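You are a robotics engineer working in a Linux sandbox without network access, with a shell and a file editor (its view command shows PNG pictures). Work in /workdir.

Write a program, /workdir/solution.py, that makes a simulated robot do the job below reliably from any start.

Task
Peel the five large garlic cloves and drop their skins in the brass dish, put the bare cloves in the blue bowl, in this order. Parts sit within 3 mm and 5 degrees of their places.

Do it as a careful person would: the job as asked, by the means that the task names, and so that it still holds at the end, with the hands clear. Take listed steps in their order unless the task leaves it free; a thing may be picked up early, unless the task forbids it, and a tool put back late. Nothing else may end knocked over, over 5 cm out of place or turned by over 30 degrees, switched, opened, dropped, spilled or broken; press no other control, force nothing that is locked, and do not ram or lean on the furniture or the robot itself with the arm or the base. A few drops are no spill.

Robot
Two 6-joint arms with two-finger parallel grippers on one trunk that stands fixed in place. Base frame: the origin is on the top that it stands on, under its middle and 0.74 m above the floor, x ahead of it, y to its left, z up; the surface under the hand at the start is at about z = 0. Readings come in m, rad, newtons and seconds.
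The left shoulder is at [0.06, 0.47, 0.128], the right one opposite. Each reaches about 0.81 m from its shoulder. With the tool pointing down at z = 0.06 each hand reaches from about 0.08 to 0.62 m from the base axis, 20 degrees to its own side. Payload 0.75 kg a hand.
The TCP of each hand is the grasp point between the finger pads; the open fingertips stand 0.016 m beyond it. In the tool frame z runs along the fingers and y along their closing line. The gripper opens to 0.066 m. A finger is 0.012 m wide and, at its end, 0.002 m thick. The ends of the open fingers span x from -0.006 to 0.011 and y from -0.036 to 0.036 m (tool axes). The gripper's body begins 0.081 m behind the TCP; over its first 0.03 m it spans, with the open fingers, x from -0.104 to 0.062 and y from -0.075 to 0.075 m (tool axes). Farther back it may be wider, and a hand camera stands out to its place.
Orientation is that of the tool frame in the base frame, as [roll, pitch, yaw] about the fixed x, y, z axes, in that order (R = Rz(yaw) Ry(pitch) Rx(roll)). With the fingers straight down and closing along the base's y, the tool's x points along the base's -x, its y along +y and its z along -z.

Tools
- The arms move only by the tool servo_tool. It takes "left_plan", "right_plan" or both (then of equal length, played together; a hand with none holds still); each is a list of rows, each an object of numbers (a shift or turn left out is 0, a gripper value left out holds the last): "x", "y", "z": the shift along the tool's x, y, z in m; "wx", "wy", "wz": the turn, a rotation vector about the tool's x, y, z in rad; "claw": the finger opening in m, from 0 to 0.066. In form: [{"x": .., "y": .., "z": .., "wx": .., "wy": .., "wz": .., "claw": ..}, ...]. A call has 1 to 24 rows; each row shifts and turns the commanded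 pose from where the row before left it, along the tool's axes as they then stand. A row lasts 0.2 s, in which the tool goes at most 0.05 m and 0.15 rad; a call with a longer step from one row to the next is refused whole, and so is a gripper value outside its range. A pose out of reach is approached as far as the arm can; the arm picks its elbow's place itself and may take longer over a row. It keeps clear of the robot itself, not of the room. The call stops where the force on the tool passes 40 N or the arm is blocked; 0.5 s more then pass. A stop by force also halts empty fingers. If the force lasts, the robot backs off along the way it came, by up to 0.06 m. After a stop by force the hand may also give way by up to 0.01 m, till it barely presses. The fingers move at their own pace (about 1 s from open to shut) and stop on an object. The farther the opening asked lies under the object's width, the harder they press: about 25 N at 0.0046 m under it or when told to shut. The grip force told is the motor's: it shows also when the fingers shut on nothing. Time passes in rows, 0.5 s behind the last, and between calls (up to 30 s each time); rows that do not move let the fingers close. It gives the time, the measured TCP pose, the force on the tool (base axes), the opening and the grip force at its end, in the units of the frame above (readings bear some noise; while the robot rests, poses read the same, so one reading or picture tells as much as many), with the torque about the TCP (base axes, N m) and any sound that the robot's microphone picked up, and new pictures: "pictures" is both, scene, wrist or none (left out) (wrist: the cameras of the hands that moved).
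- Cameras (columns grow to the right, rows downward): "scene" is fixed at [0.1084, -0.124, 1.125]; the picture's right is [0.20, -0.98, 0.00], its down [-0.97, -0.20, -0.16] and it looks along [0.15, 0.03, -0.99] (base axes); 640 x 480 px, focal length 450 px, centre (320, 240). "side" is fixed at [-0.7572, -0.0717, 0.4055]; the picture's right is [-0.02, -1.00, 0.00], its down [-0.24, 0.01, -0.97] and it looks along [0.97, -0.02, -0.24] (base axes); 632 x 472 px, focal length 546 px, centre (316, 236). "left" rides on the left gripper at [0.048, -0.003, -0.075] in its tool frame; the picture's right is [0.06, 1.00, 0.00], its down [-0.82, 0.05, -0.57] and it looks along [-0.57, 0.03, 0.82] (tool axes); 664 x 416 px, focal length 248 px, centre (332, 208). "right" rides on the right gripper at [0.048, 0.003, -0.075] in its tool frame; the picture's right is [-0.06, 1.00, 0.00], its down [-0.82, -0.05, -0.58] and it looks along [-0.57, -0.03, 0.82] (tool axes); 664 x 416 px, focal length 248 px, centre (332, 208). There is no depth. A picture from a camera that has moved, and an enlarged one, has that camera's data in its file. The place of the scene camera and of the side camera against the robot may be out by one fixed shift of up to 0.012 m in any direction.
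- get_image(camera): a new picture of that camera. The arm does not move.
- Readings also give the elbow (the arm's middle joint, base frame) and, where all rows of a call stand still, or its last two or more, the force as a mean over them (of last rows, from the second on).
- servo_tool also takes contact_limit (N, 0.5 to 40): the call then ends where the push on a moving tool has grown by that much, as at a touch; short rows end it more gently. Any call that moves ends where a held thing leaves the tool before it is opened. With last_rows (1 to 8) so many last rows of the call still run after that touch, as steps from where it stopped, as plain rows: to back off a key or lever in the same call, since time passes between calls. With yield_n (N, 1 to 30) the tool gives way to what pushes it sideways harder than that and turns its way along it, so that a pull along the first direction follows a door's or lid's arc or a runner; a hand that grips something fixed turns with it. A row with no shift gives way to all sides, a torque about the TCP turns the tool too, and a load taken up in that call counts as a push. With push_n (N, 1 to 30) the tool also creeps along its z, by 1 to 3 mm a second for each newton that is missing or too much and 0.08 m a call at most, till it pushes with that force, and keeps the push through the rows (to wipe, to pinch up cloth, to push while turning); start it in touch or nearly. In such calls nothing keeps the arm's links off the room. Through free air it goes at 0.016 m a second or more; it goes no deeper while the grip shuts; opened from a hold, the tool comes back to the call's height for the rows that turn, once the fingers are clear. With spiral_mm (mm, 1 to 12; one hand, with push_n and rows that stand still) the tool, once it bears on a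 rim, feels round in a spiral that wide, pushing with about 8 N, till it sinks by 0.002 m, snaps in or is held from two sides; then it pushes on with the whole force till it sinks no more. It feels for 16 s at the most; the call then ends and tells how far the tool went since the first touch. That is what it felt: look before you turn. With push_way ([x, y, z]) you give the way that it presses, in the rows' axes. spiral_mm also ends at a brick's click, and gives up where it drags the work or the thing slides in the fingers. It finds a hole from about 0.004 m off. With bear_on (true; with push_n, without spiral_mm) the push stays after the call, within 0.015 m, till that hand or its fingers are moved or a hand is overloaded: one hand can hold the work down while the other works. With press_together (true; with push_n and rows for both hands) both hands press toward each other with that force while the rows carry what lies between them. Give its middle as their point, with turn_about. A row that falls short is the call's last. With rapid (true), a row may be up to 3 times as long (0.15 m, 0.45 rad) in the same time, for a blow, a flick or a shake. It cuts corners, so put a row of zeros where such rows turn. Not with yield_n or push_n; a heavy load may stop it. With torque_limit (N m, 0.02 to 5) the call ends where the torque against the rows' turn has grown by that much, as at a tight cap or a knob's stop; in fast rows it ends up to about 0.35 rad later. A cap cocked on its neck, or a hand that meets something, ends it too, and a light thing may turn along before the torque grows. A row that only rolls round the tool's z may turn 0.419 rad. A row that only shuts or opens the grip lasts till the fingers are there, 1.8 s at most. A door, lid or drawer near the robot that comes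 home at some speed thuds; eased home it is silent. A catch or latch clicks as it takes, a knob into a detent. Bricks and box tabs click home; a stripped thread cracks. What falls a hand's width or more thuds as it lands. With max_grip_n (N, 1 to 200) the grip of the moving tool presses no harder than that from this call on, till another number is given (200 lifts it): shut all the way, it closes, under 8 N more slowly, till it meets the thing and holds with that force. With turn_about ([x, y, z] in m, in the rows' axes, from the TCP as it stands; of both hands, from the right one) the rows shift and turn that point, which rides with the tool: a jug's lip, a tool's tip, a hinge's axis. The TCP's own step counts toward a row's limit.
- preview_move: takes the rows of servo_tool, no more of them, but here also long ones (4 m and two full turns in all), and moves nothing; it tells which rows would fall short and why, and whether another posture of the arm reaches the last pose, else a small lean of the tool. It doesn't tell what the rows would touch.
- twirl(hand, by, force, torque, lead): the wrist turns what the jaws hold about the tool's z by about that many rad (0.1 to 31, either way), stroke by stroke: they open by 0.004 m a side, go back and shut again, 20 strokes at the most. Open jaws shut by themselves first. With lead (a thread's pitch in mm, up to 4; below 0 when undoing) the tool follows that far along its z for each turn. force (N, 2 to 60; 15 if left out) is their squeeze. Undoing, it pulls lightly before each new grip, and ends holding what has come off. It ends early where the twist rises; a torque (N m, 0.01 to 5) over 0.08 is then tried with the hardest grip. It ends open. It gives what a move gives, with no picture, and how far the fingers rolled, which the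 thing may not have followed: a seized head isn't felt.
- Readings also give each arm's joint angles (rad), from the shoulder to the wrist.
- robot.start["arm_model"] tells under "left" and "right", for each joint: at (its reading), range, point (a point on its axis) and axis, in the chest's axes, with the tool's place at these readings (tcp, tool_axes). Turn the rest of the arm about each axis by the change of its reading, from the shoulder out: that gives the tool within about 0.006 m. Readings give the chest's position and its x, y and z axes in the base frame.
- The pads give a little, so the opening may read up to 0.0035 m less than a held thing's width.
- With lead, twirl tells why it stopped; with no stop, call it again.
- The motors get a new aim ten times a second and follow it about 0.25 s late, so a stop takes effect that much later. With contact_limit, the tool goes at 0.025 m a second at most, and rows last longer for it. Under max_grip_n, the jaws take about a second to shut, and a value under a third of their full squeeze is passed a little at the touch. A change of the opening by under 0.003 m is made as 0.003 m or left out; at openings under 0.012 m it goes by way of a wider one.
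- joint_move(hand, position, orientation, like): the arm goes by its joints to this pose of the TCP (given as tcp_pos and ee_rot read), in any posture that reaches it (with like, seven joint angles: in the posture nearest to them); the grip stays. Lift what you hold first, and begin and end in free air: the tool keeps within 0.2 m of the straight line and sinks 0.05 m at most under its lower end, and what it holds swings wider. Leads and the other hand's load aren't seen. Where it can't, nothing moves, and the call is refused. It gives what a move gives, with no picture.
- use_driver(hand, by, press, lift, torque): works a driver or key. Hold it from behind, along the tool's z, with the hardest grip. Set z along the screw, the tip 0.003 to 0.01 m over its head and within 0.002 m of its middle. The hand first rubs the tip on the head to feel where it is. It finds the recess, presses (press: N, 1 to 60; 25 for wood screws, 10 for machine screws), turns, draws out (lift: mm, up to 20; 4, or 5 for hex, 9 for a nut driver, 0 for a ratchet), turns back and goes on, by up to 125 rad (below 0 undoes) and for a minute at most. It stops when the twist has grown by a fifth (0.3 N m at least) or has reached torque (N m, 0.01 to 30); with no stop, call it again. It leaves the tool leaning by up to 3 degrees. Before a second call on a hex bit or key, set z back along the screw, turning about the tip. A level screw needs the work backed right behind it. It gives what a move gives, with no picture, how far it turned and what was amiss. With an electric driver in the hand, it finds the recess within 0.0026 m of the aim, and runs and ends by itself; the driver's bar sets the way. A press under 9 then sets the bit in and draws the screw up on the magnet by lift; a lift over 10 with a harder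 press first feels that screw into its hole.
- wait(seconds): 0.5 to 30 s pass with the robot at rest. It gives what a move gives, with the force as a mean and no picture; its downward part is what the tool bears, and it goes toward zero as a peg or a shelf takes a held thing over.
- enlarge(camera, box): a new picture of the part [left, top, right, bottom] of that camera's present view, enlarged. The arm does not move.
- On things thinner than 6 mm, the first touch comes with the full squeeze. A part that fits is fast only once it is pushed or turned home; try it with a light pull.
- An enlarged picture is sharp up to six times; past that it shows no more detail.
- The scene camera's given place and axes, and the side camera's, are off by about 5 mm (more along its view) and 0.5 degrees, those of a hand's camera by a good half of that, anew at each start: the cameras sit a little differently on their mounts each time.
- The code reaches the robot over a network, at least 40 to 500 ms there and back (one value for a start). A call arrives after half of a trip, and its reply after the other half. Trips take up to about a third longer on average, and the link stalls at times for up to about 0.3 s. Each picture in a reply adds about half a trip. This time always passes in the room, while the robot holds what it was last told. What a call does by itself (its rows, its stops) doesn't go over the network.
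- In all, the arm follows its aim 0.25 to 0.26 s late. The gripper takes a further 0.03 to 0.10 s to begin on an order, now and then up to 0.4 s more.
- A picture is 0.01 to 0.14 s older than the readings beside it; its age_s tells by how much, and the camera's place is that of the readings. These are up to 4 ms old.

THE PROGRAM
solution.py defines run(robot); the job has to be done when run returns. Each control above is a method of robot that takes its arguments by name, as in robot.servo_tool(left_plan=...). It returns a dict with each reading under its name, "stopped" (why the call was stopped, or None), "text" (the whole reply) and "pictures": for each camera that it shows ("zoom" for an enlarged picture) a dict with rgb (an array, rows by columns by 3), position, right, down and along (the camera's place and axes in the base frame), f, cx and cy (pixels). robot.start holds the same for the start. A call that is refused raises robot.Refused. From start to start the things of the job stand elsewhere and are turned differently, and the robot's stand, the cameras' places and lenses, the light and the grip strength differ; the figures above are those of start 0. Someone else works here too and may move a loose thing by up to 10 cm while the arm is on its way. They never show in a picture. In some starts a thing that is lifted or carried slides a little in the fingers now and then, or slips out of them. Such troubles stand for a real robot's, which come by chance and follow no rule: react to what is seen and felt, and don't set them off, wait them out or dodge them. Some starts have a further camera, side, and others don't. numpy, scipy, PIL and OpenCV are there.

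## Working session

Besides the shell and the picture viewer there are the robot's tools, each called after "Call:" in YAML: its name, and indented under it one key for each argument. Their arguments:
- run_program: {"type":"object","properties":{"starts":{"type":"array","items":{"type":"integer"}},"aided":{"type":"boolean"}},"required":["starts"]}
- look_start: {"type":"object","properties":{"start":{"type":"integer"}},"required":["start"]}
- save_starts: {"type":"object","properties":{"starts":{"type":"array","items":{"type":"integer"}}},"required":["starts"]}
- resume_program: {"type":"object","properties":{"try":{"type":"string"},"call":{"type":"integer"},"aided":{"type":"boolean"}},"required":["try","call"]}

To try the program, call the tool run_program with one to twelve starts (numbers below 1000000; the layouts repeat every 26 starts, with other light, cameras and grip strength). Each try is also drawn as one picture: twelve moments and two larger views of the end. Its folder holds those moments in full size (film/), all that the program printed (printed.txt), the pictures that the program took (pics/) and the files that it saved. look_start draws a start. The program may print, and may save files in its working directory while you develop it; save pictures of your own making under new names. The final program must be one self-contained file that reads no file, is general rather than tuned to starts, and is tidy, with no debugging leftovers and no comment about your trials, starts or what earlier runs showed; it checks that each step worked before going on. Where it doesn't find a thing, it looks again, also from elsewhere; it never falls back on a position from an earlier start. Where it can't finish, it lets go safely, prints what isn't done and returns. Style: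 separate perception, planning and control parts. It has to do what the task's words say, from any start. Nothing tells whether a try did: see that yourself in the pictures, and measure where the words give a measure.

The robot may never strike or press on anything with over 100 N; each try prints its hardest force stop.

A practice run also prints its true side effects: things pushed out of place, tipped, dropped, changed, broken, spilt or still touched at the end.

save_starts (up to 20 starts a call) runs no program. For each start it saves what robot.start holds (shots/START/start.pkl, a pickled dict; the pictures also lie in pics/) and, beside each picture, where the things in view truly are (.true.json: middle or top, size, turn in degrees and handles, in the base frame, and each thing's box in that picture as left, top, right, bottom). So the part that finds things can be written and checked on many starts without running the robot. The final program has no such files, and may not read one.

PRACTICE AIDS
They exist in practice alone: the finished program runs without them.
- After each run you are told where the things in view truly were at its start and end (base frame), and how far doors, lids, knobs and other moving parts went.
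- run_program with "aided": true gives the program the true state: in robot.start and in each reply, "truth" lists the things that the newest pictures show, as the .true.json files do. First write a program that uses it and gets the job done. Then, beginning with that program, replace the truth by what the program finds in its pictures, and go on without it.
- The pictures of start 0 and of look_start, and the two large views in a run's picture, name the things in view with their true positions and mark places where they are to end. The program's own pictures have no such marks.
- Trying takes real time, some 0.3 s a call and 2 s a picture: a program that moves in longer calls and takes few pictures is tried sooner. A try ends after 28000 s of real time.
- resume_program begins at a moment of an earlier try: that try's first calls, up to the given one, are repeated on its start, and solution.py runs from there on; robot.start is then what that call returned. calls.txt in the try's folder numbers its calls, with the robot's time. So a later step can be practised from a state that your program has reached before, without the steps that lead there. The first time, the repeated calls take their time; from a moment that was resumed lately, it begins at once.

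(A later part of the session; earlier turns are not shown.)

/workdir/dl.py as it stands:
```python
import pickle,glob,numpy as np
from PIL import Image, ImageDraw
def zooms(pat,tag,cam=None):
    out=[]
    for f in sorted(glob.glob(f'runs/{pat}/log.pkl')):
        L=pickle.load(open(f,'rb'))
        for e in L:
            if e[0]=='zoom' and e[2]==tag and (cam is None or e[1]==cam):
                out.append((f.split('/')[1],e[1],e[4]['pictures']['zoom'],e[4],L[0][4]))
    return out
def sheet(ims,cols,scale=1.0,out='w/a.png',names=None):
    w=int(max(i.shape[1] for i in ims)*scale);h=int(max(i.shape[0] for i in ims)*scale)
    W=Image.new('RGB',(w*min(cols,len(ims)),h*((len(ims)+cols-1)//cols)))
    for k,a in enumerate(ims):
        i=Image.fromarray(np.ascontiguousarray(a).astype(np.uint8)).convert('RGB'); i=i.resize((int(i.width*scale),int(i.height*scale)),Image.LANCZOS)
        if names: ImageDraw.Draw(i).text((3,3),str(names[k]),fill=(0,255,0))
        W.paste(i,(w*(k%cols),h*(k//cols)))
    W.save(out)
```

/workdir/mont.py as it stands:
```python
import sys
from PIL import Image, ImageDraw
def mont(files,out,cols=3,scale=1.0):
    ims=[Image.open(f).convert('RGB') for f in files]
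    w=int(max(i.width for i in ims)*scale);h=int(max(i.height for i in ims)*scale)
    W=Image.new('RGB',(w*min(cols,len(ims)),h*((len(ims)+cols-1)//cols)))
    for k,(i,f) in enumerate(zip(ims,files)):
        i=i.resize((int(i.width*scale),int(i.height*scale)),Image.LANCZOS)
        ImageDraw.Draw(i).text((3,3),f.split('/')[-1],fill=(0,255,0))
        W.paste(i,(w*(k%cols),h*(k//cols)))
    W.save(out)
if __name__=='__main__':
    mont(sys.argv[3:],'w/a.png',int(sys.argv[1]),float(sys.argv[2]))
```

```bash
cd /workdir && cat src/f_job.py dev.py; cat lib.py lg.sh build.sh
```

```text
# ======================================================================================
# The job
# ======================================================================================

LYING_DOUBT = (0.3, 0.1, 0.3)       # how far a piece may be turned about its axes from what is expected
HELD_DOUBT = (0.15, 0.25, 0.15)
GRIP_FORCE = {WHOLE: 12, BARE: 10, SKIN: 6}
MOST_ROUNDS, MOST_FAILURES = 45, 5


class Job:
    def __init__(self, robot):
        self.overhead = Overhead(robot)
        self.left, self.right = Arm(robot, "left"), Arm(robot, "right")
        self.scene = Scene({}, [])
        self.failures = []              # where the pieces lay that could not be taken
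        self.worth_searching = True
        self.peeling = True             # the task's first step is not done yet

    # ---- looking ----

    def calibrate(self, arm):
        for twist in (0.0, 1.2, -1.2):
            if arm.calibrate():
                return
            arm.travel(arm.reach.upright(at_height(arm.reach.gate, 0.2), twist))

    def search_views(self):
        """Pictures of the whole counter by the hands' cameras."""
        for arm in (self.left, self.right):
            for x, y in ((0.47, 0.10), (0.22, 0.20), (0.45, 0.42)):
                point = np.array([x, y * arm.reach.side, 0.22])
                arm.travel(Pose(point, tool_axes(azimuth_of(arm.reach.outward(point)), PEEL_LEAN)))
                yield arm.look()
            arm.park()

    def find_vessels(self):
        view = self.overhead.look()
        places = {vessel: find_vessel(view, vessel) for vessel in (PLATE, BOWL, DISH)}
        if any(middle is None for middle in places.values()):
            for view in self.search_views():
                places = {vessel: find_vessel(view, vessel) if middle is None else middle
                          for vessel, middle in places.items()}
        return {vessel: middle for vessel, middle in places.items() if middle is not None}

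    def survey(self):
        """Looks into the vessels, and over the whole counter if that does not account for everything."""
        scene = Scene(self.find_vessels(), [])
        for vessel, middle in scene.places.items():
            found = find_pieces(self.overhead.look_around(middle, vessel.radius + 0.035))
            scene.pieces += [piece for piece in found if scene.holder(piece) is vessel]
        for tile in level_grid((0.11, -0.42), (0.6, 0.5), 0.28, 0.0).reshape(-1, 3):
            if scene.missing and self.overhead.last.shows(tile + np.outer((-0.1, 0.1), (1, 0, 0))).any():
                scene.add([piece for piece in find_pieces(self.overhead.look_around(tile, 0.23), floor=0.0)
                           if scene.holder(piece) is None])
        if scene.missing and self.worth_searching:
            known = len(scene.pieces)
            for view in self.search_views():
                scene.add([piece for piece in find_pieces(view, floor=0.0) if scene.missing
                           and apart(piece.belly, view.pose.p) < 0.27 and scene.holder(piece) is None
                           and all(apart(piece.belly, old.belly) > 0.05 for old in scene.pieces)])
            self.worth_searching = len(scene.pieces) > known
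        self.scene = scene

    def shunned(self, arm):
        """The vessels that the piece in this hand must not fall into, as discs."""
        wrong = {WHOLE: (BOWL, DISH), SKIN: (BOWL,), BARE: (BOWL, DISH) if self.peeling else (DISH,)}[arm.held.kind]
        return [(middle, vessel.radius + 0.03) for vessel, middle in self.scene.places.items() if vessel in wrong]

    # ---- taking a piece ----

    def failures_at(self, piece):
        return sum(apart(piece.belly, place) < 0.012 for place in self.failures)

    def approach(self, arm, piece, grasp):
        """Hovers over a piece, and follows it if it lies elsewhere. Gives it as the hand's camera sees it."""
        for _ in range(4):
            pose = grasp.pose(piece)
            hover = Pose(at_height(pose.p + 0.025 * pose.R[:, 0], TRAVEL_Z), pose.R)
            arm.travel(hover, claw=grasp.opening)
            alike = [seen for seen in find_pieces(arm.look(piece.points, 130)) if seen.kind is piece.kind
                     and apart(seen.belly, piece.belly) < 0.05]
            if not alike:
                raise Trouble(f"the {piece.kind.name} is not where it was seen")
            piece = min(alike, key=lambda seen: apart(seen.belly, piece.belly) - 0.01 * seen.axis @ piece.axis)
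            pose = grasp.pose(piece)
            if abs(turn_of(arm.allowed(pose).R.T @ pose.R)[2]) < 0.16 and (pose.R[:, 0] @ hover.R[:, 0]) > 0.9:
                return piece
            if not arm.reach.can_work_at(pose):
                break
        raise Trouble(f"the hand can't line up with the {piece.kind.name}")

    def pick(self, piece):
        """Takes a lying piece. Tells whether it is held by its root end, ready for peeling."""
        grasps = list(islice(grasps_for(piece, self.left.reach, self.right.reach), 1 + self.failures_at(piece) // 2))
        if not grasps:
            raise Trouble(f"the {piece.kind.name} is out of reach")
        grasp = grasps[-1]
        arm = self.left if grasp.reach is self.left.reach else self.right
        holder = self.scene.holder(piece)
        others = [other for other in self.scene.pieces if other is not piece]
        piece = self.approach(arm, piece, grasp)

        def see(slack):
            seen = arm.see(Piece.lying(piece.kind, piece.belly, azimuth_of(piece.axis)), slack, LYING_DOUBT)
            if seen is None:
                raise Trouble(f"the {piece.kind.name} was lost from sight")
            return seen

        piece = see(0.005)
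        for height, within in ((0.03, 0.004), (0.004, 0.002)):
            arm.settle(grasp.pose(piece).shifted(height * UP), within)
            piece = see(0.005)
        for _ in range(3):
            arm.settle(grasp.pose(piece), 0.0007)
            piece = see(0.004)
            off = np.abs((arm.pose.inverse() @ grasp.pose(piece)).p)
            if np.all(off < (0.001, 0.002, 0.0015)):
                break
        if np.any(off > (0.003, 0.005, 0.004)):
            raise Trouble(f"the fingers can't get around the {piece.kind.name}")
        arm.grip(GRIP_FORCE[piece.kind])
        arm.held = piece.carried(arm.pose.inverse())
        arm.sag = piece.belly[2] - BELLY_HEIGHT - (holder.floor if holder else 0.0)
        if not 0.008 < arm.gap < 0.024:
            arm.open(grasp.opening)
            raise Trouble(f"the fingers missed the {piece.kind.name}")
        self.scene.pieces = others
        arm.rise()
        return grasp.by_root(piece)

    # ---- peeling ----

    def pinch_tail(self, clove):
        """Shuts the right hand on the tail of the held clove. Gives the clove as that hand sees it."""
        right = self.right

        def see(slack):
            seen = right.see(clove, slack, (0.15, 0.1, 0.12))
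            if seen is None:
                raise Trouble("the right hand does not see the held clove")
            return seen

        if np.linalg.norm(right.pose.p - PEEL_POSE.p) > 0.15:
            right.travel(pinch_pose(clove, 0.07).shifted([0.0, -0.08, 0.0]), claw=0.025)
        right.move(pinch_pose(clove, 0.05), claw=0.025)
        clove = see(0.03)
        right.settle(pinch_pose(clove, 0.018), 0.002)
        clove = see(0.006)
        for _ in range(3):
            right.settle(pinch_pose(clove, 0.0), 0.0008)
            clove = see(0.004)
            if np.all(np.abs((right.pose.inverse() @ pinch_pose(clove, 0.0)).p) < (0.002, 0.0012, 0.0025)):
                break
        right.grip(200)
        return clove

    def peel(self):
        """Holds the clove up with the left hand and draws its skin off with the right one."""
        left, right = self.left, self.right
        left.travel(PEEL_POSE, self.shunned(left))
        for _ in range(3):
            clove = left.see(left.held.carried(left.pose), 0.012, HELD_DOUBT)
            if clove is None:
                raise Trouble("the clove is not in the left hand as it should be")
            left.held = clove.carried(left.pose.inverse())
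            clove = self.pinch_tail(clove)
            if right.gap < 0.001:
                right.open(0.025)
                continue
            skin = Piece(SKIN, right.pose.inverse() @ clove.pose)
            try:
                right.move(right.command.shifted(0.018 * clove.axis), step=0.002)
                right.move(right.command.shifted(0.032 * clove.axis), step=0.008)
            except Trouble as trouble:
                print(trouble)
            left.pause()
            right.pause()
            if left.gap < 0.008:
                left.open(0.034)
                right.held = replace(skin, kind=WHOLE)
                raise Trouble("the clove came out of the left hand")
            bare = left.see(replace(left.held, kind=BARE).carried(left.pose), 0.005, HELD_DOUBT)
            if bare is not None:
                left.held, right.held = bare.carried(left.pose.inverse()), skin
                return
            right.open(0.025)
        raise Trouble("the skin did not come off")

    # ---- putting a piece down ----

    def hover_over(self, arm, vessel, twist):
        """Carries the held piece over a vessel. Gives the vessel's middle as the hand's camera sees it."""
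        middle = self.scene.places.get(vessel)
        for _ in range(4):
            if middle is None:
                arm.park()
                self.scene.places.update(self.find_vessels())
                middle = self.scene.places.get(vessel)
                continue
            pose = twist(middle)
            arm.travel(Pose(at_height(pose.p, max(TRAVEL_Z, vessel.rim + 0.08)), pose.R), self.shunned(arm))
            expected, middle = middle, find_vessel(arm.look(), vessel)
            if middle is not None and apart(middle, expected) < 0.04:
                return middle
        raise Trouble(f"the {vessel.name} was not found")

    def put(self, arm, vessel):
        """Lets go of the held piece low in a vessel, or with None on the counter within the other arm's reach."""
        if vessel is None:
            seen = middle = np.array([0.42, -0.09 * arm.reach.side, 0.0])
            room = 0.08
        else:
            seen, room = self.scene.places.get(vessel), vessel.room
        drop = 0.018 if vessel in (BOWL, DISH) else 0.003

        def release_pose(middle):
            obstacles = self.scene.obstacles(vessel) + (0 if seen is None else middle - seen)
            pose = next(release_poses(arm.reach, arm.held, middle + arm.sag * UP, room, obstacles, drop), None)
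            if pose is None:
                raise Trouble(f"the {arm.hand} hand can't reach the place for the {arm.held.kind.name}")
            return pose

        if vessel is not None:
            middle = self.hover_over(arm, vessel, release_pose)
        pose = release_pose(middle)
        arm.travel(Pose(at_height(pose.p, TRAVEL_Z), pose.R), self.shunned(arm))
        arm.settle(pose.shifted(0.012 * UP), 0.006)
        arm.settle(pose, 0.002)
        arm.open(min(arm.gap + 0.014, 0.034))
        arm.rise()

    def clear_hands(self):
        """Brings what each hand holds to its next place, and parks the hands."""
        places = {self.right: {SKIN: DISH}, self.left: {WHOLE: PLATE, BARE: PLATE if self.peeling else BOWL}}
        for arm in places:
            if arm.held is not None:
                arm.pause()
                if arm.gap < 0.001:
                    arm.open(0.034)
                    raise Trouble(f"the {arm.hand} hand lost what it held")
                self.put(arm, places[arm].get(arm.held.kind))
            arm.park()

    # ---- the whole job ----

    def next_piece(self):
        """What to work on, in the task's order; None if nothing is left that can be done."""
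        first, second = ([piece for piece in step if self.failures_at(piece) < MOST_FAILURES]
                         for step in self.scene.to_do())
        self.peeling = bool(first)
        return min(first or second, key=lambda piece: (self.failures_at(piece), piece.kind is WHOLE), default=None)

    def work(self):
        for arm in (self.left, self.right):
            self.calibrate(arm)
        for _ in range(MOST_ROUNDS):
            piece = None
            try:
                self.clear_hands()
                self.survey()
                piece = self.next_piece()
                if piece is None:
                    return
                if self.pick(piece):
                    self.peel()
            except Trouble as trouble:
                print(f"Trying again: {trouble}")
                self.worth_searching = True
                if piece is not None:
                    self.failures.append(piece.belly)

    def let_go(self):
        """Leaves the hands empty and clear, whatever has happened."""
        for arm in (self.right, self.left):
            for step in (lambda: arm.held and self.put(arm, None), lambda: arm.open(0.066), arm.park):
                with suppress(Trouble):
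                    step()

    def report(self):
        for kind, vessel in ((SKIN, DISH), (BARE, BOWL)):
            count = self.scene.count(kind, vessel)
            print(f"{'Done' if count >= CLOVES else 'Not done'}: {count} of {CLOVES} {kind.name}s "
                  f"are seen in the {vessel.name}.")


def run(robot):
    job = Job(robot)
    try:
        job.work()
    finally:
        job.let_go()
    job.report()


# ---- development harness ----
import pickle as _pk, time as _time, sys as _sys
np.set_printoptions(precision=4,suppress=True,linewidth=200)
def mm(v): return np.round(np.asarray(v)*1e3,1).tolist()
def deg(v): return np.round(np.degrees(v),1).tolist()
_N=[0]; _T=[0.0]; _CALL=[0]; _LOG=open('log.txt','w'); _T0=_time.time()
def log(*a): _LOG.write(f'[{_CALL[0]} {_T[0]:.0f}s] '+' '.join(map(str,a))+'\n'); _LOG.flush()
_print=print
def print(*a): log('PRINT',*a); _print(f'[{_CALL[0]}]',*[str(x)[:170] for x in a])
def snap(view,tag,pieces=(),edge=None,circle=None,keep=None):
    im=np.ascontiguousarray(view.rgb.copy())
    for p in pieces:
        for part in p.kind.parts: cv2.polylines(im,[cv2.convexHull(np.clip((view.project(p.pose.place(part))-.5)*16,-1e5,1e5).astype(np.int32))],True,{WHOLE:(0,255,255),BARE:(0,255,0),SKIN:(255,0,0)}[p.kind],1,cv2.LINE_AA,4)
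    if edge is not None:
        for q in edge: cv2.circle(im,(int(q[0]),int(q[1])),1,(255,255,0),-1)
    _N[0]+=1; name=f'd{_CALL[0]:04d}_{tag}'
    cv2.imwrite(name+'.jpg',im[...,::-1],[cv2.IMWRITE_JPEG_QUALITY,80])
    _pk.dump((view.pose.p,view.pose.R,view.f,view.centre,view.tint,keep,cv2.imencode('.png',view.rgb)[1]),open(name+'.pkl','wb'))
_measure=measure
def measure(view,expected,slack,td):
    measure.dbg=None; r=_measure(view,expected,slack,td); d=measure.dbg; k=expected.kind.name[0]
    keep=(k,expected.pose.p,expected.pose.R,slack,td)
    if d is None: log('measure',k,'NONE'); snap(view,'mNONE',[expected],keep=keep)
    else:
        log('measure',k,'ok' if r else 'REJECT','mis',mm(d[2]),'cov',round(d[3],2),'moved',mm(d[0].place(BELLY)-expected.belly),deg(turn_of(expected.pose.R.T@d[0].R)))
        snap(view,'m' if r else 'mREJ',[Piece(expected.kind,d[0])],d[1],keep=keep)
    return r
_fp=find_pieces
def find_pieces(view,floor=PLATE.floor):
    find_pieces.dbg=[]; P=_fp(view,floor); log('pieces',[(p.kind.name[0],np.round(p.belly[:2]*1e3).astype(int).tolist(),round(np.degrees(azimuth_of(p.axis))),float(m)) for p,m in zip(P,find_pieces.dbg)]); snap(view,'p',P,keep=floor); return P
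_fv=find_vessel
def find_vessel(view,vessel):
    r=_fv(view,vessel); d=find_vessel.dbg; log('vessel',vessel.name,None if r is None else mm(r[:2]),round(float(d[0]),2),round(float(d[1]),2))
    if view.pose.p[2]<0.7: snap(view,'v',edge=None if r is None else view.project(np.array([at_height(r,vessel.rim)+vessel.radius*heading(a) for a in np.arange(0,6.3,0.05)])),keep=vessel.material)
    return r
def _wrap(cls,name):
    f=getattr(cls,name)
    def g(self,*a,**k):
        log('>>',name,*[getattr(x,'hand',None) or getattr(x,'name',None) or (x.kind.name+str(mm(x.belly)) if isinstance(x,Piece) else '') for x in a]); return f(self,*a,**k)
    setattr(cls,name,g)
for _n in ('survey','pick','peel','put','search_views','let_go'): _wrap(Job,_n)
_settle=Arm.settle
def _s(self,target,within):
    c=_CALL[0]; _settle(self,target,within); log('  settle',self.hand[0],_CALL[0]-c,'calls, off',mm((self.pose.inverse()@target).p),deg(turn_of(self.pose.R.T@target.R)),'lag',mm(self.pose.p-self.command.p),'F',self.reading[self.hand+'_force'])
Arm.settle=_s
_grip=Arm.grip
def _g(self,force): _grip(self,force); log('  grip',self.hand[0],self.gap,self.reading[self.hand+'_grip_force'],'at',mm(self.pose.p),'q',np.round(self.joints,2).tolist())
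Arm.grip=_g
class _Robot:
    def __init__(s,r): s.r=r; s.start=r.start; s.Refused=r.Refused; s.tr=open('trace.txt','w')
    def __getattr__(s,n):
        def f(**k):
            _CALL[0]+=1; r=getattr(s.r,n)(**k); _T[0]=r.get('time',_T[0])
            if n=='servo_tool':
                h='left' if 'left_plan' in k else 'right'
                s.tr.write(f"{_CALL[0]} {_T[0]} {h} rows {len(k[h+'_plan'])} {mm(r[h+'_tcp_pos'])} F {r[h+'_force']} gap {r[h+'_finger_gap']} {r[h+'_grip_force']} q {np.round(r[h+'_joint angles'],2).tolist()}\n"); s.tr.flush()
                extra=[l for l in r['text'].split('\n') if l and not l.startswith(('time','left_','right_','chest','truth'))]
                if extra or r['stopped']: log('TEXT',r['stopped'],str(extra)[:400])
            if r.get('truth') and n in('enlarge','get_image'):
                s.tr.write(f"{_CALL[0]} truth "+str([(t['name'][6:11],np.round(np.array(t['centre'])*1e3).astype(int).tolist(),t['yaw'],t['tilt']) for t in r['truth']])+'\n')
            return r
        return f
_run=run
def run(robot):
    _run(_Robot(robot)); _print('calls',_CALL[0],'real',round(_time.time()-_T0))
import glob,os
for _f in ('a_head','b_shapes','c_vision','d_plan','e_arm','f_job'): exec(compile(open(f'/workdir/src/{_f}.py').read(),_f,'exec'))
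import pickle,json
from dl import sheet,zooms
np.set_printoptions(precision=3,suppress=True,linewidth=170)
def mm(v): return np.round(np.asarray(v)*1e3,1).tolist()
def truth(n):
    T={}
    for f in glob.glob(f'/workdir/shots/{n}/pics/*.true.json'):
        for t in json.load(open(f))['things']:
            T.setdefault(t['name'],[])
            if t['centre'] not in [u['centre'] for u in T[t['name']]]: T[t['name']].append(t)
    return T
def draw(v,pieces):
    im=np.ascontiguousarray(v.rgb.copy())
    for p in pieces:
        for part in p.kind.parts: cv2.polylines(im,[cv2.convexHull(((v.project(p.pose.place(part))-.5)*16).astype(np.int32))],True,{WHOLE:(0,255,255),BARE:(0,255,0),SKIN:(255,0,0)}[p.kind],1,cv2.LINE_AA,4)
    return im
from PIL import Image
def load(run,call):
    f=sorted(glob.glob(f'/workdir/runs/{run}/d{call:04d}_*.pkl'))[0]; p,R,fo,c,tint,keep,*png=pickle.load(open(f,'rb'))
    if png: rgb=cv2.imdecode(png[0],1)
    else:
        ref=cv2.imread(f[:-4]+'.jpg')[::4,::4].astype(float); best=None
        for g in glob.glob(f'/workdir/runs/{run}/pics/*_[lr]*.png'):
            im=cv2.imread(g); e=np.abs(im[::4,::4]-ref).mean()
            if best is None or e<best[0]: best=(e,im)
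        rgb=best[1][...,::-1]
    return View(np.ascontiguousarray(rgb),Pose(p,R),fo,c,tint),keep
#!/bin/sh
grep -v "TEXT None \[\"[a-z]* joints allow a turn about the tool's z of: [^\"]*\"\]$" /workdir/runs/$1/log.txt | sed "s/\"[a-z]* joints allow a turn about the tool's z of: [^\"]*\",\? \?//; s/; the commanded pose is now the measured one//g" | cut -c1-${2:-200}
#!/bin/sh
cd /workdir; cat src/a_head.py src/b_shapes.py src/c_vision.py src/d_plan.py src/e_arm.py src/f_job.py dev.py > solution.py; python -m py_compile solution.py
```

```bash
cd /workdir; ls runs; python mont.py 3 0.9 runs/011_start19/d0913_p.jpg runs/011_start19/d0932_p.jpg runs/011_start19/d0925_p.jpg; ls runs/011_start19 | head -30; ls runs/011_start19/film
```

```text
003_start1
004_start0
005_start1
006_start15
006_start19
006_start2
006_start20
006_start23
006_start25
006_start3
006_start4
006_start5
006_start8
007_start2
008_start2
011_start19
011_start2
calls.txt
d0006_p.jpg
d0006_p.pkl
d0007_p.jpg
d0007_p.pkl
d0008_p.jpg
d0008_p.pkl
d0011_p.jpg
d0011_p.pkl
d0012_m.jpg
d0012_m.pkl
d0014_m.jpg
d0014_m.pkl
d0016_m.jpg
d0016_m.pkl
d0018_m.jpg
d0018_m.pkl
d0025_m.jpg
d0025_m.pkl
d0028_m.jpg
d0028_m.pkl
d0035_m.jpg
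d0035_m.pkl
d0038_m.jpg
d0038_m.pkl
d0045_m.jpg
d0045_m.pkl
d0056_m.jpg
d0056_m.pkl
d0059_m.jpg
00_0s.png
01_140s.png
02_380s.png
03_564s.png
04_823s.png
05_963s.png
06_1014s.png
07_1195s.png
08_1246s.png
09_1387s.png
10_1425s.png
11_1465s.png
```

View /workdir/w/a.png

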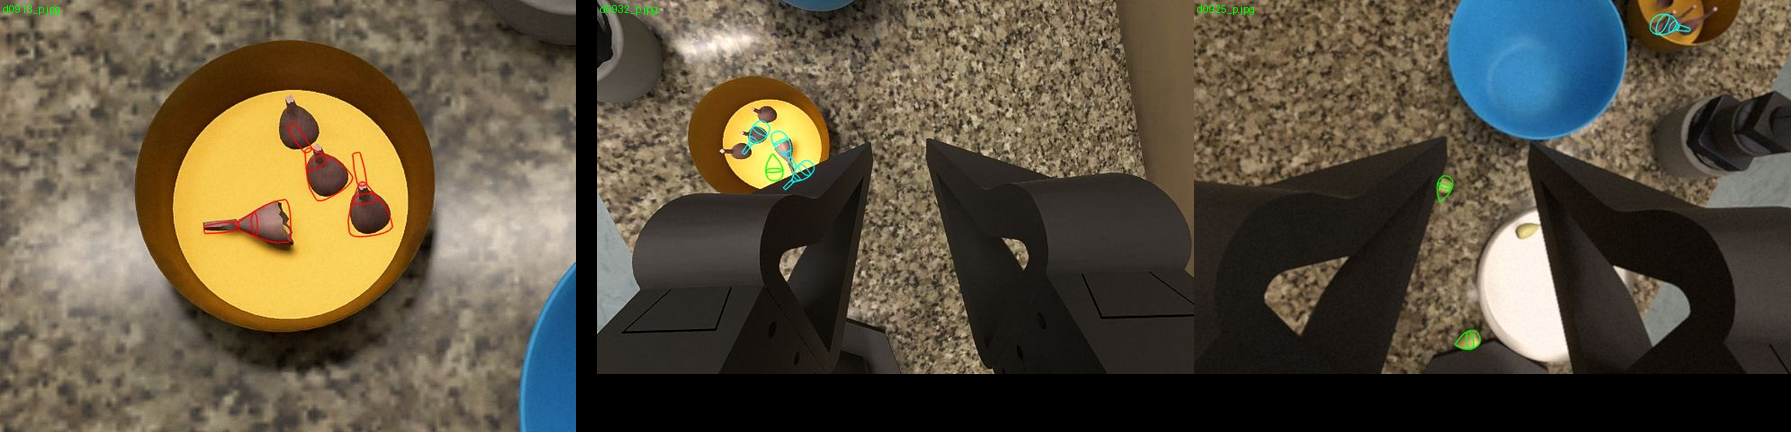

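```bash
cd /workdir && ls runs/011_start2/*_v.jpg | wc -l; ./lg.sh 011_start2 | grep -n "vessel" | head -40; python mont.py 3 0.9 $(ls runs/011_start2/*_v.jpg | head -3) $(ls runs/011_start19/*_v.jpg | head -3)
```

```text
89
2:[5 4s] vessel plate [172.0, 192.0] 0.81 -0.92
3:[5 4s] vessel blue bowl [220.0, -42.0] 1.0 -0.91
4:[5 4s] vessel brass dish [106.0, -230.0] 0.89 -1.0
31:[66 60s] vessel brass dish [106.0, -226.0] 0.63 -0.58
35:[75 72s] vessel plate None 0.21 -0.61
36:[77 74s] vessel plate [172.0, 192.0] 0.84 -0.92
37:[77 74s] vessel blue bowl [220.0, -42.0] 1.0 -0.91
38:[77 74s] vessel brass dish [106.0, -230.0] 0.89 -1.0
39:[79 77s] vessel plate None 0.12 -0.57
40:[81 80s] vessel plate [172.0, 192.0] 0.84 -0.92
41:[81 80s] vessel blue bowl [220.0, -42.0] 1.0 -0.91
42:[81 80s] vessel brass dish [106.0, -230.0] 0.89 -1.0
45:[84 84s] vessel plate None 0.15 -0.57
46:[86 86s] vessel plate [172.0, 192.0] 0.84 -0.92
47:[86 86s] vessel blue bowl [220.0, -40.0] 1.0 -0.91
48:[86 86s] vessel brass dish [106.0, -230.0] 0.89 -1.0
49:[88 89s] vessel plate None 0.18 -0.57
50:[90 92s] vessel plate [172.0, 192.0] 0.84 -0.91
51:[90 92s] vessel blue bowl [220.0, -42.0] 1.0 -0.91
52:[90 92s] vessel brass dish [106.0, -230.0] 0.89 -1.0
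55:[93 96s] vessel plate None 0.2 -0.57
56:[95 98s] vessel plate [172.0, 192.0] 0.84 -0.92
57:[95 98s] vessel blue bowl [220.0, -42.0] 1.0 -0.91
58:[95 98s] vessel brass dish [106.0, -230.0] 0.89 -1.0
59:[97 101s] vessel plate None 0.13 -0.57
60:[99 103s] vessel plate [172.0, 192.0] 0.84 -0.92
61:[99 103s] vessel blue bowl [220.0, -42.0] 1.0 -0.91
62:[99 103s] vessel brass dish [106.0, -230.0] 0.89 -1.0
65:[102 107s] vessel plate None 0.15 -0.58
66:[104 110s] vessel plate [172.0, 192.0] 0.84 -0.92
67:[104 110s] vessel blue bowl [220.0, -40.0] 1.0 -0.91
68:[104 110s] vessel brass dish [106.0, -230.0] 0.89 -1.0
69:[106 112s] vessel plate None 0.15 -0.58
70:[108 115s] vessel plate [172.0, 192.0] 0.84 -0.92
71:[108 115s] vessel blue bowl [220.0, -40.0] 1.0 -0.91
72:[108 115s] vessel brass dish [106.0, -230.0] 0.89 -1.0
75:[111 119s] vessel plate None 0.17 -0.57
76:[113 122s] vessel plate [174.0, 190.0] 0.84 -0.91
77:[113 122s] vessel blue bowl [220.0, -42.0] 1.0 -0.91
78:[113 122s] vessel brass dish [106.0, -230.0] 0.89 -1.0
```

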